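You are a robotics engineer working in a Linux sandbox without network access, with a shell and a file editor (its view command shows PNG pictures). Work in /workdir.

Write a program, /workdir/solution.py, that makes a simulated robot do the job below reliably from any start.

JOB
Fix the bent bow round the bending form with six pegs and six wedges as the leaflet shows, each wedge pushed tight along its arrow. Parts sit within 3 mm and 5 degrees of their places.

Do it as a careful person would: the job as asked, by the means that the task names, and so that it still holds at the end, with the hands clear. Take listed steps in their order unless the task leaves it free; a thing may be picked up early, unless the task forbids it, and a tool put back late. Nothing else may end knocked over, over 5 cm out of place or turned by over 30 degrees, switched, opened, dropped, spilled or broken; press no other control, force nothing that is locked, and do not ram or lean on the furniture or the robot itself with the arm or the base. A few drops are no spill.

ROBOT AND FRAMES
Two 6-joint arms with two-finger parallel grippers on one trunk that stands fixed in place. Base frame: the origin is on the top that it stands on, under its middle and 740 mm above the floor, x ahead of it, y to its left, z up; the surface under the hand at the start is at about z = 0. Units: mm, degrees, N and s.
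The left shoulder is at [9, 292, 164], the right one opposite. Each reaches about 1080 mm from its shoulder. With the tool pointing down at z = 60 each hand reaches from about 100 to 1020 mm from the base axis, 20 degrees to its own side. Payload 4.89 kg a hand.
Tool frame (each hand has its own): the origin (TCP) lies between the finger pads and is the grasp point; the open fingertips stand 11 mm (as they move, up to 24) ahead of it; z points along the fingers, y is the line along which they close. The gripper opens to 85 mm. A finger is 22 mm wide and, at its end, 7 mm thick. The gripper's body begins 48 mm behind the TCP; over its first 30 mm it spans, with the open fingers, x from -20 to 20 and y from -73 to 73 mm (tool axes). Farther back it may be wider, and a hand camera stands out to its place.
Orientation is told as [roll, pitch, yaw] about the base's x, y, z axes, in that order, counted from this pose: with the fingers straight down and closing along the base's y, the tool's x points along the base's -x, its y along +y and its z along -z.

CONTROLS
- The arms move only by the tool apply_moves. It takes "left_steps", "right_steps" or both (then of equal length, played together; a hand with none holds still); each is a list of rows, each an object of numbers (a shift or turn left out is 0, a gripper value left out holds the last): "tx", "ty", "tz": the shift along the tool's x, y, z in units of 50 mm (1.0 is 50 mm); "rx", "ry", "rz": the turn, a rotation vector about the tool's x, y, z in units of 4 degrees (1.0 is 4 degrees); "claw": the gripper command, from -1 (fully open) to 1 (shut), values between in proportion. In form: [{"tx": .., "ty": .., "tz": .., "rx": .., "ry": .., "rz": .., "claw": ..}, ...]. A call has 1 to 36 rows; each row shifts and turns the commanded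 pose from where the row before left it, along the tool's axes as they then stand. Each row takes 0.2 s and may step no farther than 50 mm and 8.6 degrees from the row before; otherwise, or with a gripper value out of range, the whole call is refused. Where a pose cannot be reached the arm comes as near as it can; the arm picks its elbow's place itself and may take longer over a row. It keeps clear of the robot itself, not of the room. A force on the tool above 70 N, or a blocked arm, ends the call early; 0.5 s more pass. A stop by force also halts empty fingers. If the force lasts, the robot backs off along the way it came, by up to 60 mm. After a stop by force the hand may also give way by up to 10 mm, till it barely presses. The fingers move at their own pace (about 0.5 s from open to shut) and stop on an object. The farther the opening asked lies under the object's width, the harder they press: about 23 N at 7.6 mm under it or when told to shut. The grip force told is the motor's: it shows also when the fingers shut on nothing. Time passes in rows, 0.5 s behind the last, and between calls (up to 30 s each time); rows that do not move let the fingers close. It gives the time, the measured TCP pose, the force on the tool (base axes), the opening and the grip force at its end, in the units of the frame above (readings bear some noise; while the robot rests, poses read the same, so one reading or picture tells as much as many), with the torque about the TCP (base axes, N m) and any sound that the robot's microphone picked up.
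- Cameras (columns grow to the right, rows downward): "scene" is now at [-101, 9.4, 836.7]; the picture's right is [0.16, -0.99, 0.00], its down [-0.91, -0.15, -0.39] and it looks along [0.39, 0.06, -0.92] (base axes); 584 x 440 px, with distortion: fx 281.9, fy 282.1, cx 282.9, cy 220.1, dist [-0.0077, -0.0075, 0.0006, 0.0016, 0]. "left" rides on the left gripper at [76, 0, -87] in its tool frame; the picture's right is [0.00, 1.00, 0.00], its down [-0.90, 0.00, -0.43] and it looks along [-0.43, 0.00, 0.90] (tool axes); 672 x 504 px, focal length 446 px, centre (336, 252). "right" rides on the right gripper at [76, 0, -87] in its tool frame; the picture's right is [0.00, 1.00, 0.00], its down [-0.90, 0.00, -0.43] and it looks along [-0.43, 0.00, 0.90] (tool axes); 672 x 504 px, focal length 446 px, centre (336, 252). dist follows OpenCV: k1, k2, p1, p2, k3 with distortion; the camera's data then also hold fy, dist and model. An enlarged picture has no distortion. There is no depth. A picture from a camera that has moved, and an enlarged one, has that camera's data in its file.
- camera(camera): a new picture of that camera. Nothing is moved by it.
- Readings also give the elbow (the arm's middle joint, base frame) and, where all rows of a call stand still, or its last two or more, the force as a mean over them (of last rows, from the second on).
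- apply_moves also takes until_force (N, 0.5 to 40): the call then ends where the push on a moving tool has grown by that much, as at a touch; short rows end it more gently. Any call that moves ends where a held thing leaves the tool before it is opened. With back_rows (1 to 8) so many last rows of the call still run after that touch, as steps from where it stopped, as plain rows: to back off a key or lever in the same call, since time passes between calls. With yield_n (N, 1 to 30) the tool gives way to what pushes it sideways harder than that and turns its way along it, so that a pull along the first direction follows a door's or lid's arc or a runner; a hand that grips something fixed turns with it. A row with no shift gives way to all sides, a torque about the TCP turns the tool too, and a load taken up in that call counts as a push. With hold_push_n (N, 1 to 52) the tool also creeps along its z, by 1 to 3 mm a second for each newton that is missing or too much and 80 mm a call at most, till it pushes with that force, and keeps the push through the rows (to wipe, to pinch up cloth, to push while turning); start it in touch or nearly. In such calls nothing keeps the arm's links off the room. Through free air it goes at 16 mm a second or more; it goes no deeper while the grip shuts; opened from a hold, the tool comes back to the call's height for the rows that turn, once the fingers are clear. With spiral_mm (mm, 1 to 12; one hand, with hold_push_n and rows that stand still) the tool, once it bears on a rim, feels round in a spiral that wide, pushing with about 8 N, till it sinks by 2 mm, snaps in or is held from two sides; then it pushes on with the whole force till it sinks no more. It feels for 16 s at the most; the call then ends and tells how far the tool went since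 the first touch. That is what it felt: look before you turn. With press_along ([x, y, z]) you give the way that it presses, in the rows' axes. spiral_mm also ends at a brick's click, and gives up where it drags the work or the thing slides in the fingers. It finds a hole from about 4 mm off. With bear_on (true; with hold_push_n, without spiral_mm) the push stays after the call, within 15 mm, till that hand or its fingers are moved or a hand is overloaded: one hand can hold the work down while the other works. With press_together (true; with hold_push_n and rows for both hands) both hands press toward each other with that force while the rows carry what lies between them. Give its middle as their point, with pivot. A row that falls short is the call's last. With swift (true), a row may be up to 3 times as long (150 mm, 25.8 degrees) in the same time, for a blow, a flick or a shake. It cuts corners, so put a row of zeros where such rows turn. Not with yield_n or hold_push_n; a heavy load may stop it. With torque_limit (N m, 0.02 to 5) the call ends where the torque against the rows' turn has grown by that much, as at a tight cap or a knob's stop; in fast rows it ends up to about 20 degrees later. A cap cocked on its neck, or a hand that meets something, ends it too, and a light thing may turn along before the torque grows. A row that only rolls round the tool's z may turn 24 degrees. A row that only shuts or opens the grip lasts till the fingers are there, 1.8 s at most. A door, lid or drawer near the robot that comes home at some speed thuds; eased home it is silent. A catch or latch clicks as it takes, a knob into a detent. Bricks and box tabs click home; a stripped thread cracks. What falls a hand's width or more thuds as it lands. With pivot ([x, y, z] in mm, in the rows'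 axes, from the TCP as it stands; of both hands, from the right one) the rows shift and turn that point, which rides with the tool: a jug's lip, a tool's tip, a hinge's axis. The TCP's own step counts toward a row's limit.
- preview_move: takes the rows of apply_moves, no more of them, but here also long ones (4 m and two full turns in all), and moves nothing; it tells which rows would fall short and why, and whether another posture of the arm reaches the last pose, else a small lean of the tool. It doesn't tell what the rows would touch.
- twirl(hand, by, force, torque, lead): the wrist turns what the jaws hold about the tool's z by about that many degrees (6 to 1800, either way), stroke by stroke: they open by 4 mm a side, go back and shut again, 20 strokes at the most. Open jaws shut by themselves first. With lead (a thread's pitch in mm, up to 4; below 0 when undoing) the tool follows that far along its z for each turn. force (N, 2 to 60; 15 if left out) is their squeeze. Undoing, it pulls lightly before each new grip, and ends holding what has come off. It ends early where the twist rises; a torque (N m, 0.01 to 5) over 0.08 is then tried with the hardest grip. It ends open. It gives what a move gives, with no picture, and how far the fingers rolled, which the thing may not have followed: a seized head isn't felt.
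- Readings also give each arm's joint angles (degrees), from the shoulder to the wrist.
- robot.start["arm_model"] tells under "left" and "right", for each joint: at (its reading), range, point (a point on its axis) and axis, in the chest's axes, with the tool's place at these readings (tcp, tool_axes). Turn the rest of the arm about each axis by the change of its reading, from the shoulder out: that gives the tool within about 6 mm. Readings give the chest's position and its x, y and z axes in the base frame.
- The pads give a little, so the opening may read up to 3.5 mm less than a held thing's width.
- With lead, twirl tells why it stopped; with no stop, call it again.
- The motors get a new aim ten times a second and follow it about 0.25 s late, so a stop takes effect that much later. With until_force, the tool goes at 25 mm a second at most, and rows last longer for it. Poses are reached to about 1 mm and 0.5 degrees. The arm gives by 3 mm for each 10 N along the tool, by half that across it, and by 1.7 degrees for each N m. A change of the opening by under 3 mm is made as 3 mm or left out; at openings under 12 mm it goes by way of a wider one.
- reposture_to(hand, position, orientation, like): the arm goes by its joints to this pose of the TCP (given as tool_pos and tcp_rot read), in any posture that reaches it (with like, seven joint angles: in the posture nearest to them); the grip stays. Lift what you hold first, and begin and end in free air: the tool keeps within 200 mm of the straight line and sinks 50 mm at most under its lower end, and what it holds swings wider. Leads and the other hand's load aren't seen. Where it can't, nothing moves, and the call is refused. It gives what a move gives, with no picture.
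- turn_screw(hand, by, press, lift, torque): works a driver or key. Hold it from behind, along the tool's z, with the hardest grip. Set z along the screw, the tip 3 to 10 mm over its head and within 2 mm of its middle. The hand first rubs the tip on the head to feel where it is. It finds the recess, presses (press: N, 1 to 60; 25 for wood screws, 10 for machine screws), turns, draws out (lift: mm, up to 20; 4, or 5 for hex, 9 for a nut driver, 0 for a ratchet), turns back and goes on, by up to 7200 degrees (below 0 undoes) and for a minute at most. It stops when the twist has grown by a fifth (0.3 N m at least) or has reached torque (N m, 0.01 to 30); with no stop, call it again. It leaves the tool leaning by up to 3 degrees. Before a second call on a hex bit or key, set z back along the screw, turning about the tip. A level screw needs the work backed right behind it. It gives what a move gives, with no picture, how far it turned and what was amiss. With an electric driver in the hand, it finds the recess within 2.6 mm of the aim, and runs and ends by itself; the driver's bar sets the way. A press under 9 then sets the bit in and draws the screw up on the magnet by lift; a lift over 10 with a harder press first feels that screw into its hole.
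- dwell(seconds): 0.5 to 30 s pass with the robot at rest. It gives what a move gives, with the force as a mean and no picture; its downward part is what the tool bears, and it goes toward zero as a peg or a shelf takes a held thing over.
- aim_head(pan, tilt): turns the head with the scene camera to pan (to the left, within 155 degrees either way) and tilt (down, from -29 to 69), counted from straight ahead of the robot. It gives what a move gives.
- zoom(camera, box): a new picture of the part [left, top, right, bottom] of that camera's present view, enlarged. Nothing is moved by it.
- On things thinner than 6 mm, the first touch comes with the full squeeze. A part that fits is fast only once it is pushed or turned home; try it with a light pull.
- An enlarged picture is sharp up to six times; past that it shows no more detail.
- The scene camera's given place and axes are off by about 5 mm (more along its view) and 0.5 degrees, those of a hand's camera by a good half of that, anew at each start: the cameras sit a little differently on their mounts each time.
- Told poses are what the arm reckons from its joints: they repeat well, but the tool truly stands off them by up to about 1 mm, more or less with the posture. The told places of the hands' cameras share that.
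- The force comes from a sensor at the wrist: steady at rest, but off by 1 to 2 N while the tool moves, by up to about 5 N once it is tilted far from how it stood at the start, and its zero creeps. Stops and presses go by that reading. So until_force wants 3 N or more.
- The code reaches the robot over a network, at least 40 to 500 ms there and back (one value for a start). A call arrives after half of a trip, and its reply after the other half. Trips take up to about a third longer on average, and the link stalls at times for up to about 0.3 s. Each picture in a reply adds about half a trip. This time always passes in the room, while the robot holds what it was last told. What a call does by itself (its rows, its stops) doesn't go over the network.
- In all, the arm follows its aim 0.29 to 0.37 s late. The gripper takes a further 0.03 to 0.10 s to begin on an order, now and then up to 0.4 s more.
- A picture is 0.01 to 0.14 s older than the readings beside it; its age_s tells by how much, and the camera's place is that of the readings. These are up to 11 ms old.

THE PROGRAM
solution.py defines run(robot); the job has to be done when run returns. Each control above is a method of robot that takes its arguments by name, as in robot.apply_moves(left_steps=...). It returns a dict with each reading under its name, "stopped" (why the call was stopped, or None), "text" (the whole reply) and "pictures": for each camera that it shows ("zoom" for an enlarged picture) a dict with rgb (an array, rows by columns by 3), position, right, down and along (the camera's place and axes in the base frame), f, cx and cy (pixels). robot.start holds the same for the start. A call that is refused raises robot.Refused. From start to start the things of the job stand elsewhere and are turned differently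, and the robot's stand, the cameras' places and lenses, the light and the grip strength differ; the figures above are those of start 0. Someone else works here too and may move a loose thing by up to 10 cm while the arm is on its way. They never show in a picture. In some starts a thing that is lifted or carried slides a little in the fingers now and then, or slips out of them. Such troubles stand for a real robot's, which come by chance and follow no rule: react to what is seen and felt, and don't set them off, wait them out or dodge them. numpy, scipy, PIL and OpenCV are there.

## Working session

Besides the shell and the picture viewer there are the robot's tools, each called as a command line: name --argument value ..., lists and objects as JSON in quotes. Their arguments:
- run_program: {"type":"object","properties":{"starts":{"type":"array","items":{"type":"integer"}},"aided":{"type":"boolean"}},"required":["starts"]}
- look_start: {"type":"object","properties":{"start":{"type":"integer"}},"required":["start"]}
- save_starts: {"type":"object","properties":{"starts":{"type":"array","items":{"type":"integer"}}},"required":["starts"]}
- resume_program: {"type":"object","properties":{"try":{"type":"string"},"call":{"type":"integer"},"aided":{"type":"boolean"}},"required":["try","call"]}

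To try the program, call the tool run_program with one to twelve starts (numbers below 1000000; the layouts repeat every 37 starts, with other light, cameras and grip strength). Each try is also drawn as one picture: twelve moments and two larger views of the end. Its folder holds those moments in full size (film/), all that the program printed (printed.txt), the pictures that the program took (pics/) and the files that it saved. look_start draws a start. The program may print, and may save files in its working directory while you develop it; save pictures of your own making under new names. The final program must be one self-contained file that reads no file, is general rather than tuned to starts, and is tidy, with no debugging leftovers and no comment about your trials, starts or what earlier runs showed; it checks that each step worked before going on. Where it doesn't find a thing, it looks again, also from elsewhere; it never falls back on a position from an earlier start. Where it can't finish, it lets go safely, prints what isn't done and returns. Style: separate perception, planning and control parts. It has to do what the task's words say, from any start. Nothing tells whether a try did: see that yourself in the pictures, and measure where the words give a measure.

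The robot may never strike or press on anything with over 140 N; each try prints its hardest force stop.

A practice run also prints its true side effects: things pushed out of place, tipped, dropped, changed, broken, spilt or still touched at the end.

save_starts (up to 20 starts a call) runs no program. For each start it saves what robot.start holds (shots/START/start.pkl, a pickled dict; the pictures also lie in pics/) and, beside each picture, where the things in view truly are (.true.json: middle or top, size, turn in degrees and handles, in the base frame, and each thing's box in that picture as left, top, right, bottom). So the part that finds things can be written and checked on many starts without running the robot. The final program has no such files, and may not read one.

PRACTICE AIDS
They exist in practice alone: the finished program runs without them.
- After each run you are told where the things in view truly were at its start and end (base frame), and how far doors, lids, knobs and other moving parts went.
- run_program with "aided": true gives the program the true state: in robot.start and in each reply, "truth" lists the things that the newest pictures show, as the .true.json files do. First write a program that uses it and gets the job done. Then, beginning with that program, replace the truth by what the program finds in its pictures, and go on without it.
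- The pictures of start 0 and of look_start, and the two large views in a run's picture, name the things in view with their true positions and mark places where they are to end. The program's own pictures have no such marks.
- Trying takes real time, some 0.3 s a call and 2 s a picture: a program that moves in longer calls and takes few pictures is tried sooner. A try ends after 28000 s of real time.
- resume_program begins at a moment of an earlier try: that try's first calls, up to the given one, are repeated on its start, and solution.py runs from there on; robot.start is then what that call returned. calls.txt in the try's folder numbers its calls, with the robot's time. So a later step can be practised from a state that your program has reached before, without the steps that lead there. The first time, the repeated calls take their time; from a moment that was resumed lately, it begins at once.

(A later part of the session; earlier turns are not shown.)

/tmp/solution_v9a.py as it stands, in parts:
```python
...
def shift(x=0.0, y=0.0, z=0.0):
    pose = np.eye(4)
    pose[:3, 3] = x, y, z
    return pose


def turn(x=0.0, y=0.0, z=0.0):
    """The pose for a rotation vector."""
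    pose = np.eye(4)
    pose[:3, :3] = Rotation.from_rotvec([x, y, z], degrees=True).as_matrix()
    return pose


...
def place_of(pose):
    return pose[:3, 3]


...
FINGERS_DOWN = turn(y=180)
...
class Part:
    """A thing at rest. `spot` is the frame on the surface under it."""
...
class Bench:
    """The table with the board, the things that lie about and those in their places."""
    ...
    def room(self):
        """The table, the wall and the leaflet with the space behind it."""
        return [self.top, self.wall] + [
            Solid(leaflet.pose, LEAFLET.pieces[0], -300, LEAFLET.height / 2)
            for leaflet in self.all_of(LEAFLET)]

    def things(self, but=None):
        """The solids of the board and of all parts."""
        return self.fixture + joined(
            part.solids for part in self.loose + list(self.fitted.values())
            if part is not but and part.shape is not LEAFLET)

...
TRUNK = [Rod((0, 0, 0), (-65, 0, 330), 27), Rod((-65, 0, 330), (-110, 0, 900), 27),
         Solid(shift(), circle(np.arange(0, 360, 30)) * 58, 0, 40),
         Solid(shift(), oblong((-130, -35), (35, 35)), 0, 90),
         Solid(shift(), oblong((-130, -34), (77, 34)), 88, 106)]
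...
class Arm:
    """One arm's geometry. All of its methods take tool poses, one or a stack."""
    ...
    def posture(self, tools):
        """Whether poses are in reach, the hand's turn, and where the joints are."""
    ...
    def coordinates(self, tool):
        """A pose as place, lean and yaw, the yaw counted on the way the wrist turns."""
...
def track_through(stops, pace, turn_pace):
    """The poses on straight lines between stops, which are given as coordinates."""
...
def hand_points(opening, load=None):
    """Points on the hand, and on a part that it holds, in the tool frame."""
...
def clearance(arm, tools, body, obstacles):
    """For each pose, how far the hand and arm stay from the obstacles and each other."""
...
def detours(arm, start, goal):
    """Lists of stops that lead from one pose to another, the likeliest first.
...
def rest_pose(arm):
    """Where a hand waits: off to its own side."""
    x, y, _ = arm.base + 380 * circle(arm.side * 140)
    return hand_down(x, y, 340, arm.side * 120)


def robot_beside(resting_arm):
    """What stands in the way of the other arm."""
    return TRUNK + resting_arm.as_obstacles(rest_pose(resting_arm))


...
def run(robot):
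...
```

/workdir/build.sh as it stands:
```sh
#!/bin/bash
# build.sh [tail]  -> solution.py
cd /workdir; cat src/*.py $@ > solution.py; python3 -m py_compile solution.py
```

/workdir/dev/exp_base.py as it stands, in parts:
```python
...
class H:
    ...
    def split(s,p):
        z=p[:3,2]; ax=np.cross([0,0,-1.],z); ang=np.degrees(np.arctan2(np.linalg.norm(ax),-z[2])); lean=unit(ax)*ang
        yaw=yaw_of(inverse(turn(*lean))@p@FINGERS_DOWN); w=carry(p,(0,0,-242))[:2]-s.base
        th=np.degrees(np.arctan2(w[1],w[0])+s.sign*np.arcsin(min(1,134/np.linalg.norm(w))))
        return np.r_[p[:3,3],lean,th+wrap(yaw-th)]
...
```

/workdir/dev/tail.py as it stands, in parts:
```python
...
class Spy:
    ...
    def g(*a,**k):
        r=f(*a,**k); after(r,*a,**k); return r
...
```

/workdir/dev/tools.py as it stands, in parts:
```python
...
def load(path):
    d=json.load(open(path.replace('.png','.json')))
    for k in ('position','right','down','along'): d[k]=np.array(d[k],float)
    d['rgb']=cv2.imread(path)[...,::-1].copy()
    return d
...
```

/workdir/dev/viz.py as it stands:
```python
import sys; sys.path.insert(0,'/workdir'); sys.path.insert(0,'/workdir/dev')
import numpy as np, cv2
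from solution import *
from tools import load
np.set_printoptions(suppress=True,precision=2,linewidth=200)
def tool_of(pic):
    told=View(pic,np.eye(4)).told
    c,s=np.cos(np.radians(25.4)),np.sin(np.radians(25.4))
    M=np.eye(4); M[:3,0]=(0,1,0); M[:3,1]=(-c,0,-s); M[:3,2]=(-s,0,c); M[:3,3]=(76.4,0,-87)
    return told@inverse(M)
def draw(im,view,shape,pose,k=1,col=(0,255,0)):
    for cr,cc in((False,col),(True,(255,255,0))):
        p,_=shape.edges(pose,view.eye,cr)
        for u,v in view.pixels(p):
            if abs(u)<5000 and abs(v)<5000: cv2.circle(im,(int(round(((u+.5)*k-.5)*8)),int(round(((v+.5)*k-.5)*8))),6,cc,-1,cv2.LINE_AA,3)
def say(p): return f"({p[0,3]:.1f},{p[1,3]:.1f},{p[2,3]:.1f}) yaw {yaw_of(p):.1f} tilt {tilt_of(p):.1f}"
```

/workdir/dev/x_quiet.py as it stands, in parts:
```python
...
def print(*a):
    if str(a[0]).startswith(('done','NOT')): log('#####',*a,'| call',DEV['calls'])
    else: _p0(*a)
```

run_program --starts '[463,444,467,468,448,474,480,476,478,466,470,446]'

```text
start 463: the program ran to its end; ended at 964 s after 506 calls; force stops 0; side effects: none; picture: runs/043_start463/film.png
truly, at the start (base frame, mm): bent oak bow middle [339.0, 335.0, 10.0], turned 106.0 degrees; walnut peg middle [318.0, -268.0, 40.0], turned -103.0 degrees; walnut peg middle [307.0, -317.0, 40.0], turned -103.0 degrees; cherry wedge middle [88.0, -208.0, 11.0], turned 54.0 degrees; cherry wedge middle [376.0, -470.0, 11.0], turned -148.0 degrees; walnut peg middle [367.0, -280.0, 40.0], turned -103.0 degrees; cherry wedge middle [147.0, -332.0, 11.0], turned 124.0 degrees; walnut peg middle [356.0, -328.0, 40.0], turned -103.0 degrees; cherry wedge middle [86.0, -86.0, 11.0], turned 18.0 degrees; walnut peg middle [344.0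, -377.0, 40.0], turned -103.0 degrees; cherry wedge middle [624.0, -319.0, 11.0], turned 43.0 degrees; leaflet middle [591.0, -5.0, 133.0], turned -90.0 degrees; peg block middle [331.0, -323.0, 13.0], turned -103.0 degrees
truly, at the end (base frame, mm): bent oak bow middle [311.0, -5.0, 40.0], turned -90.0 degrees; walnut peg middle [426.0, -53.0, 39.0], turned -86.0 degrees; cherry wedge middle [414.0, -47.0, 41.0], turned -118.0 degrees; walnut peg middle [344.0, 121.0, 39.0], turned -91.0 degrees; cherry wedge middle [341.0, 108.0, 41.0], turned 169.0 degrees; walnut peg middle [426.0, 44.0, 39.0], turned -92.0 degrees; cherry wedge middle [414.0, 38.0, 41.0], turned 117.0 degrees; walnut peg middle [344.0, -131.0, 39.0], turned -84.0 degrees; cherry wedge middle [245.0, -124.0, 41.0], turned 173.0 degrees; walnut peg middle [244.0, -138.0, 39.0], turned -74.0 degrees; cherry wedge middle [341.0, -118.0, 41.0], turned -167.0 degrees; walnut peg middle [244.0, 128.0, 39.0], turned -99.0 degrees; cherry wedge middle [246.0, 115.0, 41.0], turned -173.0 degrees
lay the bow: the bow slipped from the hand

start 444: the program ran to its end; ended at 840 s after 442 calls; force stops 0; side effects: none; picture: runs/043_start444/film.png
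truly, at the start (base frame, mm): bent oak bow middle [321.0, 430.0, 10.0], turned 107.0 degrees; walnut peg middle [414.0, -212.0, 40.0], turned -72.0 degrees; cherry wedge middle [35.0, -287.0, 11.0], turned -110.0 degrees; walnut peg middle [429.0, -260.0, 40.0], turned -72.0 degrees; cherry wedge middle [294.0, -237.0, 11.0], turned -19.0 degrees; walnut peg middle [444.0, -307.0, 40.0], turned -72.0 degrees; cherry wedge middle [582.0, -257.0, 11.0], turned -153.0 degrees; walnut peg middle [462.0, -197.0, 40.0], turned -72.0 degrees; cherry wedge middle [582.0, -368.0, 11.0], turned 63.0 degrees; walnut peg middle [477.0, -245.0, 40.0], turned -72.0 degrees; cherry wedge middle [164.0, -78.0, 11.0], turned 24.0 degrees; walnut peg middle [492.0, -292.0, 40.0], turned -72.0 degrees; cherry wedge middle [202.0, -363.0, 11.0], turned -80.0 degrees; leaflet middle [622.0, 72.0, 133.0], turned -91.0 degrees; peg block middle [453.0, -252.0, 13.0], turned -72.0 degrees
truly, at the end (base frame, mm): bent oak bow middle [361.0, 45.0, 40.0], turned -90.0 degrees; walnut peg middle [476.0, 94.0, 39.0], turned -63.0 degrees; cherry wedge middle [295.0, -75.0, 41.0], turned 173.0 degrees; walnut peg middle [394.0, 171.0, 39.0], turned -63.0 degrees; cherry wedge middle [464.0, 87.0, 41.0], turned 118.0 degrees; walnut peg middle [476.0, -4.0, 39.0], turned -58.0 degrees; cherry wedge middle [392.0, 158.0, 41.0], turned 168.0 degrees; walnut peg middle [294.0, 178.0, 39.0], turned -65.0 degrees; cherry wedge middle [464.0, 2.0, 41.0], turned -117.0 degrees; walnut peg middle [294.0, -88.0, 39.0], turned -44.0 degrees; cherry wedge middle [296.0, 165.0, 41.0], turned -173.0 degrees; walnut peg middle [394.0, -81.0, 39.0], turned -58.0 degrees; cherry wedge middle [391.0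, -68.0, 41.0], turned -168.0 degrees

start 467: the program ran to its end; ended at 1008 s after 564 calls; force stops 0; side effects: none; picture: runs/043_start467/film.png
truly, at the start (base frame, mm): bent oak bow middle [372.0, 429.0, 10.0], turned 91.0 degrees; walnut peg middle [466.0, -241.0, 40.0], turned -72.0 degrees; cherry wedge middle [196.0, -201.0, 11.0], turned 106.0 degrees; walnut peg middle [481.0, -289.0, 40.0], turned -72.0 degrees; cherry wedge middle [75.0, -275.0, 11.0], turned 103.0 degrees; walnut peg middle [497.0, -336.0, 40.0], turned -72.0 degrees; walnut peg middle [513.0, -226.0, 40.0], turned -72.0 degrees; cherry wedge middle [293.0, -212.0, 11.0], turned -22.0 degrees; walnut peg middle [529.0, -273.0, 40.0], turned -72.0 degrees; cherry wedge middle [101.0, -15.0, 11.0], turned 132.0 degrees; walnut peg middle [544.0, -321.0, 40.0], turned -72.0 degrees; cherry wedge middle [388.0, -320.0, 11.0], turned -124.0 degrees; leaflet middle [635.0, 38.0, 133.0], turned -89.0 degrees; peg block middle [505.0, -281.0, 13.0], turned -72.0 degrees
truly, at the end (base frame, mm): bent oak bow middle [361.0, 45.0, 40.0], turned -90.0 degrees; walnut peg middle [476.0, 94.0, 39.0], turned -61.0 degrees; cherry wedge middle [464.0, 88.0, 41.0], turned 118.0 degrees; walnut peg middle [394.0, 171.0, 39.0], turned -62.0 degrees; cherry wedge middle [464.0, 2.0, 41.0], turned -117.0 degrees; walnut peg middle [476.0, -4.0, 39.0], turned -57.0 degrees; cherry wedge middle [391.0, -68.0, 41.0], turned -168.0 degrees; walnut peg middle [294.0, 178.0, 39.0], turned -65.0 degrees; cherry wedge middle [296.0, 165.0, 41.0], turned -173.0 degrees; walnut peg middle [294.0, -88.0, 39.0], turned -48.0 degrees; cherry wedge middle [295.0, -74.0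, 41.0], turned 173.0 degrees; walnut peg middle [394.0, -81.0, 39.0], turned -57.0 degrees; cherry wedge middle [391.0, 158.0, 41.0], turned 168.0 degrees
lay the bow: the bow does not go round the form

start 468: the program ran to its end; ended at 1155 s after 527 calls; force stops 0; side effects: none; picture: runs/043_start468/film.png
truly, at the start (base frame, mm): bent oak bow middle [249.0, 371.0, 10.0], turned 100.0 degrees; walnut peg middle [427.0, -255.0, 40.0], turned -101.0 degrees; cherry wedge middle [192.0, -141.0, 11.0], turned 94.0 degrees; walnut peg middle [418.0, -304.0, 40.0], turned -101.0 degrees; walnut peg middle [408.0, -353.0, 40.0], turned -101.0 degrees; cherry wedge middle [360.0, -459.0, 11.0], turned -59.0 degrees; walnut peg middle [476.0, -265.0, 40.0], turned -101.0 degrees; cherry wedge middle [255.0, -223.0, 11.0], turned -51.0 degrees; walnut peg middle [467.0, -314.0, 40.0], turned -101.0 degrees; walnut peg middle [457.0, -363.0, 40.0], turned -101.0 degrees; cherry wedge middle [140.0, -283.0, 11.0], turned 6.0 degrees; leaflet middle [649.0, -25.0, 133.0], turned -91.0 degrees; peg block middle [442.0, -309.0, 13.0], turned -101.0 degrees
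truly, at the end (base frame, mm): bent oak bow middle [361.0, -5.0, 40.0], turned -90.0 degrees; walnut peg middle [476.0, -53.0, 39.0], turned -87.0 degrees; cherry wedge middle [391.0, 108.0, 41.0], turned 169.0 degrees; walnut peg middle [394.0, 121.0, 39.0], turned -92.0 degrees; cherry wedge middle [296.0, 115.0, 41.0], turned -173.0 degrees; walnut peg middle [476.0, 44.0, 39.0], turned -93.0 degrees; cherry wedge middle [464.0, 38.0, 41.0], turned 118.0 degrees; walnut peg middle [394.0, -131.0, 39.0], turned -86.0 degrees; cherry wedge middle [295.0, -124.0, 41.0], turned 173.0 degrees; walnut peg middle [294.0, -138.0, 39.0], turned -74.0 degrees; cherry wedge middle [391.0, -118.0, 41.0], turned -168.0 degrees; walnut peg middle [294.0, 128.0, 39.0], turned -104.0 degrees; cherry wedge middle [464.0, -47.0, 41.0], turned -117.0 degrees
drive the right shoulder wedge: the wedge slipped from the hand

start 448: the program ran to its end; ended at 697 s after 426 calls; force stops 0; side effects: none; picture: runs/043_start448/film.png
truly, at the start (base frame, mm): bent oak bow middle [358.0, 451.0, 10.0], turned -74.0 degrees; walnut peg middle [406.0, -188.0, 40.0], turned -63.0 degrees; cherry wedge middle [221.0, -248.0, 11.0], turned -75.0 degrees; walnut peg middle [429.0, -233.0, 40.0], turned -63.0 degrees; cherry wedge middle [271.0, -154.0, 11.0], turned -124.0 degrees; walnut peg middle [451.0, -277.0, 40.0], turned -63.0 degrees; cherry wedge middle [108.0, -62.0, 11.0], turned 153.0 degrees; walnut peg middle [450.0, -165.0, 40.0], turned -63.0 degrees; cherry wedge middle [207.0, -349.0, 11.0], turned -141.0 degrees; walnut peg middle [473.0, -210.0, 40.0], turned -63.0 degrees; cherry wedge middle [168.0, -142.0, 11.0], turned -134.0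 degrees; walnut peg middle [496.0, -254.0, 40.0], turned -63.0 degrees; cherry wedge middle [505.0, -341.0, 11.0], turned -17.0 degrees; leaflet middle [640.0, 125.0, 133.0], turned -93.0 degrees; peg block middle [451.0, -221.0, 13.0], turned -63.0 degrees
truly, at the end (base frame, mm): bent oak bow middle [361.0, 95.0, 40.0], turned -90.0 degrees; walnut peg middle [476.0, 144.0, 39.0], turned -64.0 degrees; cherry wedge middle [296.0, 215.0, 41.0], turned -173.0 degrees; walnut peg middle [394.0, 221.0, 39.0], turned -64.0 degrees; cherry wedge middle [392.0, 208.0, 41.0], turned 168.0 degrees; walnut peg middle [476.0, 47.0, 39.0], turned -57.0 degrees; cherry wedge middle [464.0, 53.0, 41.0], turned -119.0 degrees; walnut peg middle [293.0, 228.0, 39.0], turned -74.0 degrees; cherry wedge middle [294.0, -24.0, 41.0], turned 173.0 degrees; walnut peg middle [294.0, -38.0, 39.0], turned -42.0 degrees; cherry wedge middle [464.0, 137.0, 41.0], turned 118.0 degrees; walnut peg middle [394.0, -31.0, 39.0], turned -58.0 degrees; cherry wedge middle [391.0, -18.0, 41.0], turned -168.0 degrees

start 474: the program ran to its end; ended at 914 s after 451 calls; force stops 0; side effects: none; picture: runs/043_start474/film.png
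truly, at the start (base frame, mm): bent oak bow middle [330.0, 428.0, 10.0], turned -140.0 degrees; walnut peg middle [452.0, -234.0, 40.0], turned -87.0 degrees; cherry wedge middle [125.0, -267.0, 11.0], turned -140.0 degrees; walnut peg middle [454.0, -284.0, 40.0], turned -87.0 degrees; cherry wedge middle [377.0, -488.0, 11.0], turned 41.0 degrees; walnut peg middle [457.0, -334.0, 40.0], turned -87.0 degrees; cherry wedge middle [312.0, -244.0, 11.0], turned 108.0 degrees; walnut peg middle [502.0, -232.0, 40.0], turned -87.0 degrees; cherry wedge middle [232.0, -262.0, 11.0], turned 123.0 degrees; walnut peg middle [504.0, -282.0, 40.0], turned -87.0 degrees; cherry wedge middle [297.0, -151.0, 11.0], turned 160.0 degrees; walnut peg middle [507.0, -332.0, 40.0], turned -87.0 degrees; cherry wedge middle [138.0, -170.0, 11.0], turned -160.0 degrees; leaflet middle [632.0, 139.0, 133.0], turned -88.0 degrees; peg block middle [479.0, -283.0, 13.0], turned -87.0 degrees
truly, at the end (base frame, mm): bent oak bow middle [361.0, 45.0, 40.0], turned -90.0 degrees; walnut peg middle [476.0, 94.0, 39.0], turned -100.0 degrees; cherry wedge middle [391.0, -68.0, 41.0], turned -169.0 degrees; walnut peg middle [394.0, 171.0, 39.0], turned -92.0 degrees; cherry wedge middle [392.0, 158.0, 41.0], turned 169.0 degrees; walnut peg middle [476.0, -4.0, 39.0], turned -88.0 degrees; cherry wedge middle [464.0, 88.0, 41.0], turned 117.0 degrees; walnut peg middle [294.0, 178.0, 39.0], turned -95.0 degrees; cherry wedge middle [295.0, -75.0, 41.0], turned 173.0 degrees; walnut peg middle [294.0, -88.0, 39.0], turned -73.0 degrees; cherry wedge middle [464.0, 2.0, 41.0], turned -118.0 degrees; walnut peg middle [394.0, -81.0, 39.0], turned -88.0 degrees; cherry wedge middle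 [296.0, 165.0, 41.0], turned -173.0 degrees

start 480: the program ran to its end; ended at 880 s after 535 calls; force stops 0; side effects: none; picture: runs/043_start480/film.png
truly, at the start (base frame, mm): bent oak bow middle [381.0, 467.0, 10.0], turned -123.0 degrees; walnut peg middle [445.0, -215.0, 40.0], turned -97.0 degrees; cherry wedge middle [88.0, -254.0, 11.0], turned -79.0 degrees; walnut peg middle [439.0, -265.0, 40.0], turned -97.0 degrees; cherry wedge middle [288.0, -291.0, 11.0], turned -54.0 degrees; walnut peg middle [432.0, -314.0, 40.0], turned -97.0 degrees; walnut peg middle [495.0, -221.0, 40.0], turned -97.0 degrees; cherry wedge middle [304.0, -184.0, 11.0], turned 153.0 degrees; walnut peg middle [488.0, -271.0, 40.0], turned -97.0 degrees; cherry wedge middle [157.0, -56.0, 11.0], turned 136.0 degrees; walnut peg middle [482.0, -321.0, 40.0], turned -97.0 degrees; cherry wedge middle [308.0, -377.0, 11.0], turned 133.0 degrees; leaflet middle [645.0, 79.0, 133.0], turned -88.0 degrees; peg block middle [464.0, -268.0, 13.0], turned -97.0 degrees
truly, at the end (base frame, mm): bent oak bow middle [361.0, 45.0, 40.0], turned -90.0 degrees; walnut peg middle [476.0, -3.0, 39.0], turned -86.0 degrees; cherry wedge middle [295.0, -74.0, 41.0], turned 173.0 degrees; walnut peg middle [394.0, 171.0, 39.0], turned -92.0 degrees; cherry wedge middle [391.0, -68.0, 41.0], turned -167.0 degrees; walnut peg middle [476.0, 94.0, 39.0], turned -91.0 degrees; cherry wedge middle [464.0, 3.0, 41.0], turned -117.0 degrees; walnut peg middle [394.0, -81.0, 39.0], turned -89.0 degrees; cherry wedge middle [464.0, 88.0, 41.0], turned 117.0 degrees; walnut peg middle [294.0, -88.0, 39.0], turned -73.0 degrees; cherry wedge middle [391.0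, 158.0, 41.0], turned 168.0 degrees; walnut peg middle [294.0, 178.0, 39.0], turned -96.0 degrees; cherry wedge middle [296.0, 165.0, 41.0], turned -173.0 degrees
lay the bow: the bow slipped from the hand
drive the left leg wedge: the wedge slipped from the hand

start 476: the program ran to its end; ended at 598 s after 364 calls; force stops 0; side effects: none; picture: runs/043_start476/film.png
truly, at the start (base frame, mm): bent oak bow middle [345.0, 408.0, 10.0], turned -149.0 degrees; walnut peg middle [444.0, -239.0, 40.0], turned -67.0 degrees; cherry wedge middle [283.0, -304.0, 11.0], turned -35.0 degrees; walnut peg middle [464.0, -285.0, 40.0], turned -67.0 degrees; cherry wedge middle [306.0, -211.0, 11.0], turned 80.0 degrees; walnut peg middle [484.0, -331.0, 40.0], turned -67.0 degrees; cherry wedge middle [368.0, -335.0, 11.0], turned 29.0 degrees; walnut peg middle [490.0, -220.0, 40.0], turned -67.0 degrees; cherry wedge middle [336.0, -406.0, 11.0], turned 158.0 degrees; walnut peg middle [510.0, -266.0, 40.0], turned -67.0 degrees; cherry wedge middle [71.0, -251.0, 11.0], turned -4.0 degrees; walnut peg middle [530.0, -311.0, 40.0], turned -67.0 degrees; cherry wedge middle [128.0, -137.0, 11.0], turned -23.0 degrees; leaflet middle [639.0, 103.0, 133.0], turned -90.0 degrees; peg block middle [487.0, -275.0, 13.0], turned -67.0 degrees
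truly, at the end (base frame, mm): bent oak bow middle [361.0, 45.0, 40.0], turned -90.0 degrees; walnut peg middle [476.0, 94.0, 39.0], turned -63.0 degrees; cherry wedge middle [464.0, 2.0, 41.0], turned -118.0 degrees; walnut peg middle [394.0, 171.0, 39.0], turned -64.0 degrees; cherry wedge middle [464.0, 87.0, 41.0], turned 117.0 degrees; walnut peg middle [476.0, -4.0, 39.0], turned -57.0 degrees; cherry wedge middle [295.0, -75.0, 41.0], turned 173.0 degrees; walnut peg middle [294.0, 178.0, 39.0], turned -66.0 degrees; cherry wedge middle [392.0, 158.0, 41.0], turned 167.0 degrees; walnut peg middle [294.0, -88.0, 39.0], turned -48.0 degrees; cherry wedge middle [71.0, -251.0, 11.0], turned -4.0 degrees; walnut peg middle [394.0, -81.0, 39.0], turned -60.0 degrees; cherry wedge middle [296.0, 165.0, 41.0], turned -173.0 degrees
drive the right shoulder wedge: the right hand finds no clear way
drive the right shoulder wedge: the right hand finds no clear way
drive the right shoulder wedge: the right hand finds no clear way
drive the right shoulder wedge: the right hand finds no clear way
drive the right shoulder wedge: the right hand finds no clear way
drive the right shoulder wedge: the right hand finds no clear way
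drive the right shoulder wedge: the right hand finds no clear way
drive the right shoulder wedge: the right hand finds no clear way
withdraw: the right hand finds no clear way
withdraw: the right hand finds no clear way
withdraw: the right hand finds no clear way

start 478: the program ran to its end; ended at 701 s after 419 calls; force stops 0; side effects: none; picture: runs/043_start478/film.png
truly, at the start (base frame, mm): bent oak bow middle [407.0, 476.0, 10.0], turned -11.0 degrees; walnut peg middle [329.0, -191.0, 40.0], turned -93.0 degrees; cherry wedge middle [148.0, -185.0, 11.0], turned -67.0 degrees; walnut peg middle [327.0, -241.0, 40.0], turned -93.0 degrees; walnut peg middle [325.0, -291.0, 40.0], turned -93.0 degrees; cherry wedge middle [41.0, -250.0, 11.0], turned 77.0 degrees; walnut peg middle [379.0, -193.0, 40.0], turned -93.0 degrees; cherry wedge middle [217.0, -141.0, 11.0], turned 96.0 degrees; walnut peg middle [377.0, -243.0, 40.0], turned -93.0 degrees; cherry wedge middle [260.0, -157.0, 11.0], turned -88.0 degrees; walnut peg middle [375.0, -293.0, 40.0], turned -93.0 degrees; cherry wedge middle [239.0, -316.0, 11.0], turned -3.0 degrees; leaflet middle [548.0, 67.0, 133.0], turned -90.0 degrees; peg block middle [352.0, -242.0, 13.0], turned -93.0 degrees
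truly, at the end (base frame, mm): bent oak bow middle [261.0, 95.0, 40.0], turned -90.0 degrees; walnut peg middle [376.0, 46.0, 39.0], turned -87.0 degrees; cherry wedge middle [196.0, 215.0, 41.0], turned -173.0 degrees; walnut peg middle [294.0, 221.0, 39.0], turned -92.0 degrees; cherry wedge middle [195.0, -25.0, 41.0], turned 173.0 degrees; walnut peg middle [376.0, 144.0, 39.0], turned -92.0 degrees; cherry wedge middle [291.0, -18.0, 41.0], turned -168.0 degrees; walnut peg middle [294.0, -31.0, 39.0], turned -87.0 degrees; cherry wedge middle [291.0, 208.0, 41.0], turned 169.0 degrees; walnut peg middle [194.0, -38.0, 39.0], turned -73.0 degrees; cherry wedge middle [364.0, 137.0, 41.0], turned 118.0 degrees; walnut peg middle [194.0, 228.0, 39.0], turned -106.0 degrees; cherry wedge middle [364.0, 52.0, 41.0], turned -116.0 degrees
drive the right leg wedge: the right hand fell short

start 466: the program ran to its end; ended at 827 s after 446 calls; force stops 0; side effects: none; picture: runs/043_start466/film.png
truly, at the start (base frame, mm): bent oak bow middle [397.0, 355.0, 10.0], turned 84.0 degrees; walnut peg middle [446.0, -286.0, 40.0], turned -95.0 degrees; cherry wedge middle [638.0, -310.0, 11.0], turned -106.0 degrees; walnut peg middle [442.0, -336.0, 40.0], turned -95.0 degrees; cherry wedge middle [265.0, -286.0, 11.0], turned 105.0 degrees; walnut peg middle [437.0, -385.0, 40.0], turned -95.0 degrees; cherry wedge middle [242.0, -199.0, 11.0], turned -162.0 degrees; walnut peg middle [496.0, -290.0, 40.0], turned -95.0 degrees; cherry wedge middle [492.0, -476.0, 11.0], turned 114.0 degrees; walnut peg middle [492.0, -340.0, 40.0], turned -95.0 degrees; cherry wedge middle [158.0, -125.0, 11.0], turned -169.0 degrees; walnut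 peg middle [487.0, -390.0, 40.0], turned -95.0 degrees; leaflet middle [624.0, 0.0, 133.0], turned -90.0 degrees; peg block middle [467.0, -338.0, 13.0], turned -95.0 degrees
truly, at the end (base frame, mm): bent oak bow middle [361.0, -5.0, 40.0], turned -90.0 degrees; walnut peg middle [476.0, 44.0, 39.0], turned -94.0 degrees; cherry wedge middle [464.0, -47.0, 41.0], turned -118.0 degrees; walnut peg middle [394.0, 121.0, 39.0], turned -94.0 degrees; cherry wedge middle [464.0, 38.0, 41.0], turned 118.0 degrees; walnut peg middle [476.0, -53.0, 39.0], turned -90.0 degrees; cherry wedge middle [391.0, -118.0, 41.0], turned -168.0 degrees; walnut peg middle [294.0, 128.0, 39.0], turned -94.0 degrees; cherry wedge middle [392.0, 108.0, 41.0], turned 168.0 degrees; walnut peg middle [294.0, -138.0, 39.0], turned -79.0 degrees; cherry wedge middle [296.0, 115.0, 41.0], turned -173.0 degrees; walnut peg middle [394.0, -131.0, 39.0], turned -89.0 degrees; cherry wedge middle [295.0, -124.0, 41.0], turned 173.0 degrees

start 470: the program ran to its end; ended at 828 s after 437 calls; force stops 0; side effects: none; picture: runs/043_start470/film.png
truly, at the start (base frame, mm): bent oak bow middle [298.0, 418.0, 10.0], turned 169.0 degrees; walnut peg middle [478.0, -241.0, 40.0], turned -91.0 degrees; cherry wedge middle [321.0, -187.0, 11.0], turned 164.0 degrees; walnut peg middle [477.0, -291.0, 40.0], turned -91.0 degrees; cherry wedge middle [389.0, -259.0, 11.0], turned 86.0 degrees; walnut peg middle [476.0, -341.0, 40.0], turned -91.0 degrees; cherry wedge middle [455.0, -432.0, 11.0], turned 154.0 degrees; walnut peg middle [528.0, -242.0, 40.0], turned -91.0 degrees; walnut peg middle [527.0, -292.0, 40.0], turned -91.0 degrees; cherry wedge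 middle [165.0, -213.0, 11.0], turned -21.0 degrees; walnut peg middle [526.0, -342.0, 40.0], turned -91.0 degrees; leaflet middle [647.0, 95.0, 133.0], turned -90.0 degrees; peg block middle [502.0, -292.0, 13.0], turned -91.0 degrees
truly, at the end (base frame, mm): bent oak bow middle [361.0, 45.0, 40.0], turned -90.0 degrees; walnut peg middle [294.0, 178.0, 39.0], turned -101.0 degrees; cherry wedge middle [464.0, 87.0, 41.0], turned 119.0 degrees; walnut peg middle [476.0, 94.0, 39.0], turned -91.0 degrees; cherry wedge middle [296.0, 165.0, 41.0], turned -173.0 degrees; walnut peg middle [394.0, 171.0, 39.0], turned -93.0 degrees; cherry wedge middle [392.0, 158.0, 41.0], turned 169.0 degrees; walnut peg middle [476.0, -3.0, 39.0], turned -89.0 degrees; cherry wedge middle [295.0, -74.0, 41.0], turned 173.0 degrees; walnut peg middle [294.0, -88.0, 39.0], turned -73.0 degrees; cherry wedge middle [464.0, 3.0, 41.0], turned -119.0 degrees; walnut peg middle [394.0, -81.0, 39.0], turned -89.0 degrees; cherry wedge middle [391.0, -68.0, 41.0], turned -168.0 degrees

start 446: the program ran to its end; ended at 703 s after 431 calls; force stops 0; side effects: none; picture: runs/043_start446/film.png
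truly, at the start (base frame, mm): bent oak bow middle [304.0, 460.0, 10.0], turned -147.0 degrees; walnut peg middle [432.0, -269.0, 40.0], turned -68.0 degrees; cherry wedge middle [371.0, -180.0, 11.0], turned -157.0 degrees; walnut peg middle [451.0, -315.0, 40.0], turned -68.0 degrees; cherry wedge middle [213.0, -65.0, 11.0], turned 78.0 degrees; walnut peg middle [470.0, -362.0, 40.0], turned -68.0 degrees; cherry wedge middle [125.0, -138.0, 11.0], turned 108.0 degrees; walnut peg middle [478.0, -250.0, 40.0], turned -68.0 degrees; cherry wedge middle [331.0, -384.0, 11.0], turned -73.0 degrees; walnut peg middle [498.0, -296.0, 40.0], turned -68.0 degrees; cherry wedge middle [357.0, -256.0, 11.0], turned -179.0 degrees; walnut peg middle [517.0, -343.0, 40.0], turned -68.0 degrees; cherry wedge middle [90.0, -244.0, 11.0], turned 86.0 degrees; leaflet middle [648.0, 46.0, 133.0], turned -90.0 degrees; peg block middle [474.0, -306.0, 13.0], turned -68.0 degrees
truly, at the end (base frame, mm): bent oak bow middle [361.0, 45.0, 40.0], turned -90.0 degrees; walnut peg middle [476.0, 94.0, 39.0], turned -63.0 degrees; cherry wedge middle [464.0, 3.0, 41.0], turned -118.0 degrees; walnut peg middle [394.0, 171.0, 39.0], turned -64.0 degrees; cherry wedge middle [391.0, -68.0, 41.0], turned -168.0 degrees; walnut peg middle [476.0, -3.0, 39.0], turned -59.0 degrees; cherry wedge middle [464.0, 87.0, 41.0], turned 119.0 degrees; walnut peg middle [294.0, 178.0, 39.0], turned -70.0 degrees; cherry wedge middle [296.0, 165.0, 41.0], turned -173.0 degrees; walnut peg middle [294.0, -88.0, 39.0], turned -51.0 degrees; cherry wedge middle [392.0, 158.0, 41.0], turned 168.0 degrees; walnut peg middle [394.0, -81.0, 39.0], turned -59.0 degrees; cherry wedge middle [295.0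, -74.0, 41.0], turned 173.0 degrees
```

```bash
cd /workdir; n=$(grep -n 'done: drive the right leg' runs/043_start476/log.txt | cut -d: -f1); sed -n "$((n-3)),$((n+16))p" runs/043_start476/log.txt | cut -c1-250; echo; n=$(grep -n 'hand fell short' runs/043_start478/log.txt | head -1 | cut -d: -f1); sed -n "$((n-10)),$((n+6))p" runs/043_start478/log.txt | cut -c1-290
```

```text
 360 camera measure_wedge<sight_wedge<drive_wedge {'camera': 'right'}
  arrow [0.06 0.6 ]
  wedge [27.91 -0.46  1.19] 0.78 []
##### done: drive the right leg wedge | call 360
 362 t593.1 r _trace<follow<travel rows 31 [20.6, -244.6, 92.9] [0.3, 50.0, 168.0] F [1.9, -0.5, 0.3] T [0.01, 0.18, 0.0] w 36.1 
  MOVE WEDGE_ON_SIDE (68.9,-255.8,-0.0) yaw 167.9 tilt 0.0 take (62.8,-254.5,25.9) yaw 167.9 tilt 50.0 target (351.9,44.7,84.0) yaw 59.8 tilt 90.0 parked True w 22
 363 camera confirm<fetch<place_wedge {'camera': 'right'}
   refit wedge (70.1,-257.1,-0.0) yaw 168.7 tilt 0.0 0.29 []
   identify wedge [  69. -256.   -0.] ('WEDGE_UPRIGHT', '(71.5,-252.2,0.0) yaw -3.9 tilt 0.0') 0.93
##### drive the right shoulder wedge: the right hand finds no clear way | call 363 real 484
 364 t598.0 r _trace<follow<move rows 3 [20.7, -243.9, 115.3] [0.3, 49.9, 167.9] F [1.5, 0.8, 0.7] T [-0.12, 0.19, -0.18] w 36.1 
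##### drive the right shoulder wedge: the right hand finds no clear way | call 364 real 490
##### drive the right shoulder wedge: the right hand finds no clear way | call 364 real 492
##### drive the right shoulder wedge: the right hand finds no clear way | call 364 real 495
##### drive the right shoulder wedge: the right hand finds no clear way | call 364 real 498
##### drive the right shoulder wedge: the right hand finds no clear way | call 364 real 501
##### drive the right shoulder wedge: the right hand finds no clear way | call 364 real 504
##### drive the right shoulder wedge: the right hand finds no clear way | call 364 real 508
##### withdraw: the right hand finds no clear way | call 364 real 513
##### withdraw: the right hand finds no clear way | call 364 real 517

  arrow [-0.57  0.47]
  wedge [28.29  0.3  -0.31] 0.9 []
 326 t546.4 r _trace<follow<move rows 6 [384.1, 91.3, 106.9] [-0.1, -0.2, 63.7] F [0.1, -0.3, 0.4] T [0.06, 0.03, 0.01] w 0.0 
 328 t547.5 r _trace<follow<travel rows 2 [390.1, 96.4, 106.9] [-0.1, -0.2, 63.7] F [-0.9, -0.3, 0.3] T [0.05, -0.11, 0.02] w 0.0 
 329 camera measure_wedge<sight_wedge<drive_wedge {'camera': 'right'}
  arrow [-0.87  0.36]
  wedge [28.46  0.86 -1.06] 0.92 []
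##### done: drive the right crown wedge | call 329
 331 t556.2 r _trace<follow<travel rows 36 [-141.9, -757.0, 159.5] [-0.3, -0.5, -102.7] F [-0.1, 0.0, 0.5] T [0.04, -0.04, 0.02] w 0.0 
 332 t564.1 r _trace<follow<travel rows 36 [388.3, 97.2, 109.8] [-0.3, -0.4, 63.8] F [0.1, 0.2, 0.5] T [-0.01, 0.0, 0.01] w 0.0 
##### drive the right leg wedge: the right hand fell short | call 332 real 439
 333 t565.2 r _trace<follow<move rows 2 [388.3, 96.9, 124.1] [-0.3, -0.5, 63.8] F [-0.5, 0.3, 0.1] T [-0.01, -0.06, 0.0] w 0.0 
 335 t573.3 r _trace<follow<travel rows 36 [-143.8, -755.8, 125.8] [-0.1, -0.3, -102.5] F [0.2, 0.1, -0.2] T [0.03, 0.03, -0.01] w 0.0 
 336 t576.0 r _trace<follow<travel rows 10 [-230.5, -664.9, 340.6] [0.0, 0.3, -120.1] F [0.0, -0.1, -0.1] T [0.01, 0.0, 0.0] w 0.0 
 338 t584.2 l _trace<follow<travel rows 36 [409.1, 226.5, 117.0] [0.0, -0.2, 102.3] F [-0.1, -0.3, 0.7] T [0.01, 0.0, 0.0] w 32.0 
 339 t588.9 l _trace<follow<travel rows 20 [240.7, -372.9, 119.2] [0.1, 0.5, 96.9] F [0.2, -0.5, 0.5] T [0.04, 0.05, 0.0] w 32.0 
  MOVE WEDGE_UPRIGHT (242.3,-402.9,-0.0) yaw -89.4 tilt 0.0 take (242.1,-373.9,31.0) yaw 97.3 tilt 0.0 target (219.4,-36.9,41.0) yaw 152.4 tilt 0.0 parked False w 18
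```

```bash
cd /workdir && n=$(grep -n 'does not go round' runs/043_start467/log.txt | head -1 | cut -d: -f1); sed -n "$((n-42)),$((n+12))p" runs/043_start467/log.txt | grep -v camera | cut -c1-190
```

```text
 70 t112.8 l _trace<follow<travel rows 9 [349.6, 387.4, 235.7] [-0.3, 0.1, 61.5] F [0.1, 0.4, -0.2] T [-0.05, 0.02, -0.01] w 0.0 
 73 t117.0 l _trace<follow<travel rows 17 [347.9, 468.8, 235.2] [0.1, 0.2, -58.5] F [0.6, 0.0, 0.4] T [-0.01, 0.05, -0.01] w 0.0 
   identify bow [332. 355.   0.] ('BOW_FLAT', '(381.7,428.6,0.0) yaw -179.3 tilt 0.0') 0.93
   identify bow [352.  45.   0.] None 0.0
  find bow [('BOW_FLAT', '(381.7,428.6,0.0) yaw -179.3 tilt 0.0', [])]
 76 t128.4 l _trace<follow<travel rows 33 [-230.7, 664.6, 340.2] [0.0, 0.2, 120.2] F [-0.2, 0.1, -0.3] T [-0.01, -0.04, 0.0] w 0.0 
 78 t136.6 r _trace<follow<travel rows 36 [413.8, -232.0, 114.5] [-0.2, -0.1, 43.9] F [0.3, -0.6, 0.0] T [0.1, 0.0, 0.0] w 31.9 
 79 t141.5 r _trace<follow<travel rows 21 [275.2, 427.2, 113.2] [0.0, 0.0, 90.8] F [1.0, -0.1, 0.0] T [0.01, 0.11, 0.02] w 31.9 
  MOVE BOW_FLAT (381.7,428.6,0.0) yaw -179.3 tilt 0.0 take (274.5,427.2,27.0) yaw 90.7 tilt 0.0 target (378.1,44.8,40.0) yaw -0.0 tilt 0.0 parked False w 14
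   refit bow (381.0,428.2,0.0) yaw -179.1 tilt 0.0 0.88 []
 81 t146.2 r _trace<follow<move rows 19 [273.7, 426.0, 27.6] [0.0, 0.0, 90.8] F [0.4, -0.5, 0.0] T [0.07, 0.05, 0.02] w 31.9 
 82 t147.5 r set_opening<pick<fetch rows 2 [273.6, 425.9, 27.8] [0.0, 0.0, 90.8] F [-0.5, -0.1, 0.6] T [-0.08, -0.1, 0.02] w 14.8 
 83 t150.0 r _trace<follow<move rows 9 [273.4, 425.8, 111.9] [0.2, 0.0, 90.8] F [-0.4, 0.1, -1.6] T [-0.03, 0.05, 0.01] w 14.8 
 85 t155.8 r _trace<follow<travel rows 24 [486.0, 45.0, 113.3] [0.4, 0.0, -90.2] F [-0.1, 0.0, -0.9] T [0.0, -0.11, 0.01] w 14.8 
 87 t163.9 l _trace<follow<travel rows 36 [252.6, 172.4, 233.3] [-0.1, 0.4, -14.6] F [0.5, 0.4, 0.0] T [-0.04, 0.08, 0.0] w 0.0 
 88 t165.6 l _trace<follow<travel rows 5 [265.3, 94.0, 234.2] [0.1, 0.0, -19.0] F [-0.3, -0.3, 0.0] T [0.04, -0.03, -0.02] w 0.0 
  load bow moved [-0.27 -0.08 -0.02] [ 0.05 -0.04  0.34] 0.77 (378.6,45.1,94.9) yaw -0.3 tilt 0.4 []
 90 t168.2 r _trace<follow<move rows 4 [485.2, 44.6, 83.8] [-0.2, 0.0, -90.2] F [0.5, -0.5, -2.4] T [0.06, -0.02, 0.04] w 14.8 
 91 t170.5 r _trace<follow<move rows 10 [485.0, 45.8, 64.8] [-1.3, 0.0, -89.7] F [0.4, 3.6, -0.2] T [-0.11, 0.28, 0.12] w 15.1 STOP stopped in row 8 (right hand): the force on the tool chang
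  load bow moved [-1.65  0.42 -1.84] [ 1.62 -0.39  0.52] 0.95 (377.5,44.4,54.4) yaw -0.3 tilt 3.0 []
 93 t173.6 r _trace<follow<move rows 6 [479.1, 47.0, 115.0] [0.2, 0.2, -90.2] F [-12.7, 7.6, -9.9] T [0.16, -0.48, -0.12] w 17.6 
  load bow moved [-1.51  0.2   9.21] [-2.24  0.67 -1.79] 0.65 (372.1,41.6,88.4) yaw 1.0 tilt 0.9 []
 95 t176.3 r _trace<follow<move rows 4 [490.0, 46.2, 95.8] [-0.8, -0.4, -91.2] F [0.5, 0.4, -1.2] T [-0.05, -0.06, 0.03] w 15.1 
 96 t177.4 r _trace<follow<move rows 2 [485.5, 48.3, 91.1] [-0.6, -0.4, -91.1] F [0.9, 0.4, -0.9] T [-0.04, 0.0, 0.03] w 14.8 
 97 t179.5 r _trace<follow<move rows 9 [485.3, 48.0, 69.5] [-0.8, -0.4, -91.2] F [0.8, -0.1, -0.4] T [0.09, 0.09, 0.05] w 14.8 STOP stopped in row 8 (right hand): the force on the tool chang
  load bow moved [1.61 0.18 4.81] [ -0.19 -11.61   1.01] 0.96 (377.9,45.8,40.8) yaw -0.9 tilt 11.8 []
 99 t182.7 r _trace<follow<move rows 6 [484.8, 47.7, 124.8] [-0.4, -0.3, -91.2] F [0.8, 0.0, -2.1] T [0.0, 0.02, 0.01] w 14.8 
  load bow moved [-0.63  0.62 -2.37] [0.25 8.42 1.37] 0.66 (378.2,49.5,97.9) yaw -2.3 tilt 3.3 []
 101 t185.4 r _trace<follow<move rows 4 [484.0, 46.2, 92.6] [-0.2, 3.1, -89.0] F [0.1, 0.2, -0.7] T [-0.03, -0.11, 0.02] w 14.8 
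 102 t187.9 r _trace<follow<move rows 9 [484.7, 45.8, 63.1] [-1.1, 3.2, -89.2] F [1.0, 0.3, 3.7] T [-0.03, 0.52, -0.05] w 15.1 
  load bow moved [-1.04 -0.13  3.46] [ 0.28 -8.87 -1.27] 0.95 (377.8,40.5,34.7) yaw 1.1 tilt 8.7 []
 104 t191.1 r _trace<follow<move rows 6 [484.0, 45.3, 116.3] [-0.5, 3.0, -89.0] F [0.6, -0.1, -1.6] T [0.02, -0.02, 0.0] w 14.8 
##### lay the bow: the bow does not go round the form | call 104 real 185
 106 t199.2 l _trace<follow<travel rows 36 [-184.6, 626.3, 234.6] [-0.2, -0.3, 119.7] F [0.9, 0.5, 0.6] T [-0.07, 0.14, -0.01] w 0.0 
 107 t200.9 l _trace<follow<travel rows 5 [-231.1, 664.6, 339.4] [0.0, 0.2, 120.2] F [0.7, 0.0, 0.0] T [0.01, 0.08, -0.01] w 0.0 
 108 t201.9 r _trace<follow<move rows 2 [484.0, 45.2, 124.3] [-0.5, 3.0, -89.0] F [0.0, 0.1, -1.5] T [-0.01, -0.12, 0.0] w 14.8 
 109 t208.4 r _trace<follow<move rows 22 [484.2, 45.7, 61.2] [-1.0, 3.2, -89.1] F [0.5, 0.7, -0.9] T [-0.08, -0.04, 0.01] w 14.8 STOP stopped in row 16 (right hand): the force on the tool ch
 110 t209.7 r set_opening<release<let_go rows 2 [484.1, 45.8, 61.3] [-0.4, 2.8, -89.1] F [0.3, 0.4, -0.1] T [-0.05, 0.05, 0.01] w 32.5 
 111 t211.4 r _trace<follow<move rows 5 [483.4, 45.7, 124.1] [-0.4, 2.8, -89.1] F [0.9, 0.4, -0.6] T [-0.05, 0.13, 0.02] w 32.5 
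 113 t219.5 r _trace<follow<travel rows 36 [-117.5, -776.9, 121.4] [-0.3, 0.2, -116.2] F [1.1, -0.1, 0.7] T [0.03, 0.17, 0.02] w 32.5 
 114 t222.4 r _trace<follow<travel rows 11 [-231.5, -665.7, 340.4] [0.0, 0.5, -119.7] F [1.5, 0.2, -0.7] T [-0.02, 0.21, 0.02] w 32.5 
   identify peg block [ 492. -261.    0.] ('BLOCK_FLAT', '(507.4,-280.0,-0.0) yaw 107.5 tilt 0.0') 0.89
  find peg block [('BLOCK_FLAT', '(507.4,-280.0,-0.0) yaw 107.5 tilt 0.0', [])]
```

```bash
cd /workdir && export OMP_NUM_THREADS=1 OPENBLAS_NUM_THREADS=1; ./build.sh; sed -n 1,25p dev/fdata.py; cat > dev/t_stuck.py <<'E'
from fdata import *
from fdata import _U
class U(_U):
    def persistent_load(s,k): return None if k=='link' else super().persistent_load(k)
def state(run,call):
    name,st=U(open(f'runs/{run}/state_{call}.pkl','rb')).load(); b=st['bench']
    bench=Bench(*b[:2]); bench.loose=[Part(*p) for p in b[2]]; bench.fitted={k:Part(*p) for k,p in b[3].items()}
    s0=pickle.load(open(f"shots/{int(run.split('start')[1])%37}/start.pkl",'rb'))
    return bench,[Arm(s0['arm_model'][k],np.array(s0['chest position'])) for k in('left','right')]
def tool(p,r): return shift(*p)@turn(*Rotation.from_euler('xyz',r,degrees=True).as_rotvec(degrees=True))@FINGERS_DOWN
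if __name__=='__main__':
    bench,A=state('043_start476',364); arm=A[1]
    for t in (tool([20.6,-244.6,92.9],[0.3,50,168]),tool([20.7,-243.9,115.3],[0.3,49.9,167.9])):
        obst=bench.room()+bench.things()+robot_beside(A[0]); body=hand_points(36)
        r,tw,j=arm.posture(t); print(r,tw,arm.coordinates(t),clearance(arm,t[None],body,obst),[np.round(clearance(arm,t[None],body,[o])[0]) for o in TRUNK])
        for stops in itertools.islice(detours(arm,t,rest_pose(arm)),0,14):
            tr=track_through(stops,16,6); g=clearance(arm,tr,body,obst); i=g.argmin()
            print(len(stops),len(tr),i,round(g[i],1),np.abs(np.diff(arm.posture(tr)[1])).max().round(),place_of(tr[i]).round(),g[:6].round(1))
E
python3 dev/t_stuck.py; grep -n '^33[01] ' runs/043_start478/calls.txt; grep -h -c 'load bow' runs/0{4,31,22}*/log.txt | tr '\n' ' '
```

```text
from viz import *
import viz,pickle,glob
_G=vars(viz)
class _U(pickle.Unpickler):
    def persistent_load(s,k): return STATIONS[k-1000] if isinstance(k,int) else _G[k]
_st=pickle.load(open('shots/0/start.pkl','rb'))
ARMS={k:Arm(_st['arm_model'][k],np.array(_st['chest position'])) for k in('left','right')}
FILES=sorted(glob.glob('runs/02[45]_*/fall_*.pkl'))
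def case(f):
    shape,t,data,b=_U(open(f,'rb')).load()
    bench=Bench(*b[:2]); bench.loose=[Part(*p) for p in b[2]]; bench.fitted={k:Part(*p) for k,p in b[3].items()}
    views=[];truths={}
    for pic,mount,colour,pose,opening,ppose,name,tr in data:
        robot=gripper_solids(pose,opening)+ARMS[name].links(pose)+TRUNK+ARMS['left' if name=='right' else 'right'].as_obstacles(ppose)
        views.append(View(pic,mount,robot).balance(colour))
        for q in tr: truths[tuple(np.round(np.array(q['centre'])/4))]=q
    return shape,t,views,bench,list(truths.values())
def rgb(v): return np.clip(v.tone**2-4,0,255).astype(np.uint8)[...,::-1].copy()
def crop(v,im,c,r,n=220):
    u=v.pixels(np.array(c,float)); k=r/v.pixel_size(np.array(c,float))
    M=np.array([[n/2/k,0,n/2-u[0]*n/2/k],[0,n/2/k,n/2-u[1]*n/2/k]])
    return cv2.warpAffine(im,M,(n,n))
True 155.63437250852803 [  20.6  -244.6    92.9   -10.73  -48.84  167.86] [53.57] [np.float64(54.0), np.float64(54.0), np.float64(54.0), np.float64(54.0), np.float64(54.0)]
2 57 34 -inf 365.0 [-134. -502.  245.] [50.1 48.1 47.3 46.3 43.4 41.1]
4 59 35 -inf 365.0 [-134. -502.  245.] [53.6 50.1 48.1 47.3 46.3 43.4]
15 142 21 -68.8 3.0 [ 79. -29.  93.] [53.6 69.  84.4 79.7 64.3 49. ]
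15 117 32 -inf 4.0 [ 297. -216.   93.] [53.6 68.8 84.2 80.1 64.9 49.7]
15 181 17 -68.8 2.0 [-36.   8.  93.] [53.6 68.5 83.5 81.1 66.2 51.3]
15 210 16 -67.3 2.0 [-34.  -2.  93.] [53.6 68.8 84.1 80.2 65.  49.8]
4 61 37 -inf 365.0 [-134. -502.  262.] [53.6 53.6 53.6 50.1 48.1 47.3]
15 141 24 -65.8 3.0 [ 95. -28. 138.] [53.6 53.6 53.6 69.  84.4 87.8]
15 117 42 -inf 4.0 [ 356. -317.  138.] [53.6 53.6 53.6 68.8 84.2 88.2]
15 180 19 -71.7 2.0 [-36.   8. 138.] [53.6 53.6 53.6 68.5 83.5 89.2]
15 210 19 -67.1 2.0 [-37.  14. 138.] [53.6 53.6 53.6 68.8 84.1 88.3]
4 64 40 -inf 365.0 [-134. -502.  279.] [53.6 53.6 53.6 54.2 56.4 60.3]
15 141 25 -69.2 3.0 [ 64. -29. 183.] [53.6 53.6 53.6 54.2 56.4 60.3]
15 117 22 -3.1 4.0 [ 109. -107.  183.] [53.6 53.6 53.6 54.2 56.4 60.3]
True 155.5996384396329 [  20.7  -243.9   115.3   -10.79  -48.72  167.76] [54.2] [np.float64(54.0), np.float64(54.0), np.float64(54.0), np.float64(54.0), np.float64(54.0)]
2 57 34 -inf 365.0 [-134. -502.  253.] [50.8 48.7 47.9 46.9 44.  41.6]
4 59 35 -inf 365.0 [-134. -502.  253.] [54.2 50.8 48.7 47.9 46.9 44. ]
15 141 22 -67.3 3.0 [ 95. -29. 115.] [54.2 69.6 85.  86.1 70.8 55.5]
15 116 36 -inf 4.0 [ 338. -261.  115.] [54.2 69.4 84.7 86.6 71.4 56.3]
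15 178 16 -74.6 2.0 [-35.   6. 115.] [54.2 69.9 85.6 85.2 69.6 54. ]
15 209 16 -68.1 2.0 [-33.  -1. 115.] [54.2 69.4 84.7 86.5 71.3 56.2]
4 61 37 -inf 365.0 [-134. -502.  271.] [54.2 54.3 55.7 52.2 50.  49.1]
15 140 22 -67.2 3.0 [ 65. -29. 160.] [54.2 54.3 55.7 70.9 86.2 86.6]
15 115 13 -4.3 4.0 [  20. -107.  160.] [54.2 54.3 55.7 70.7 85.9 87.1]
15 178 18 -70.0 2.0 [-35.   6. 160.] [54.2 54.3 55.7 71.2 86.8 85.7]
15 209 19 -66.3 2.0 [-37.  14. 160.] [54.2 54.3 55.7 70.8 85.9 87. ]
4 64 40 -inf 365.0 [-134. -502.  288.] [54.2 54.3 55.7 58.8 63.4 69.4]
15 140 26 -67.1 3.0 [ 80. -29. 205.] [54.2 54.3 55.7 58.8 63.4 69.4]
15 116 15 -4.5 4.0 [   5. -107.  205.] [54.2 54.3 55.7 58.8 63.4 69.4]
330:330 548.3 s preview_move
331:331 556.2 s apply_moves
2 2 2 2 2 2 2 0 2 2 2 4 2 8 2 2 2 2 2 2 2 2 4 4 2 2 2 2 2 
```

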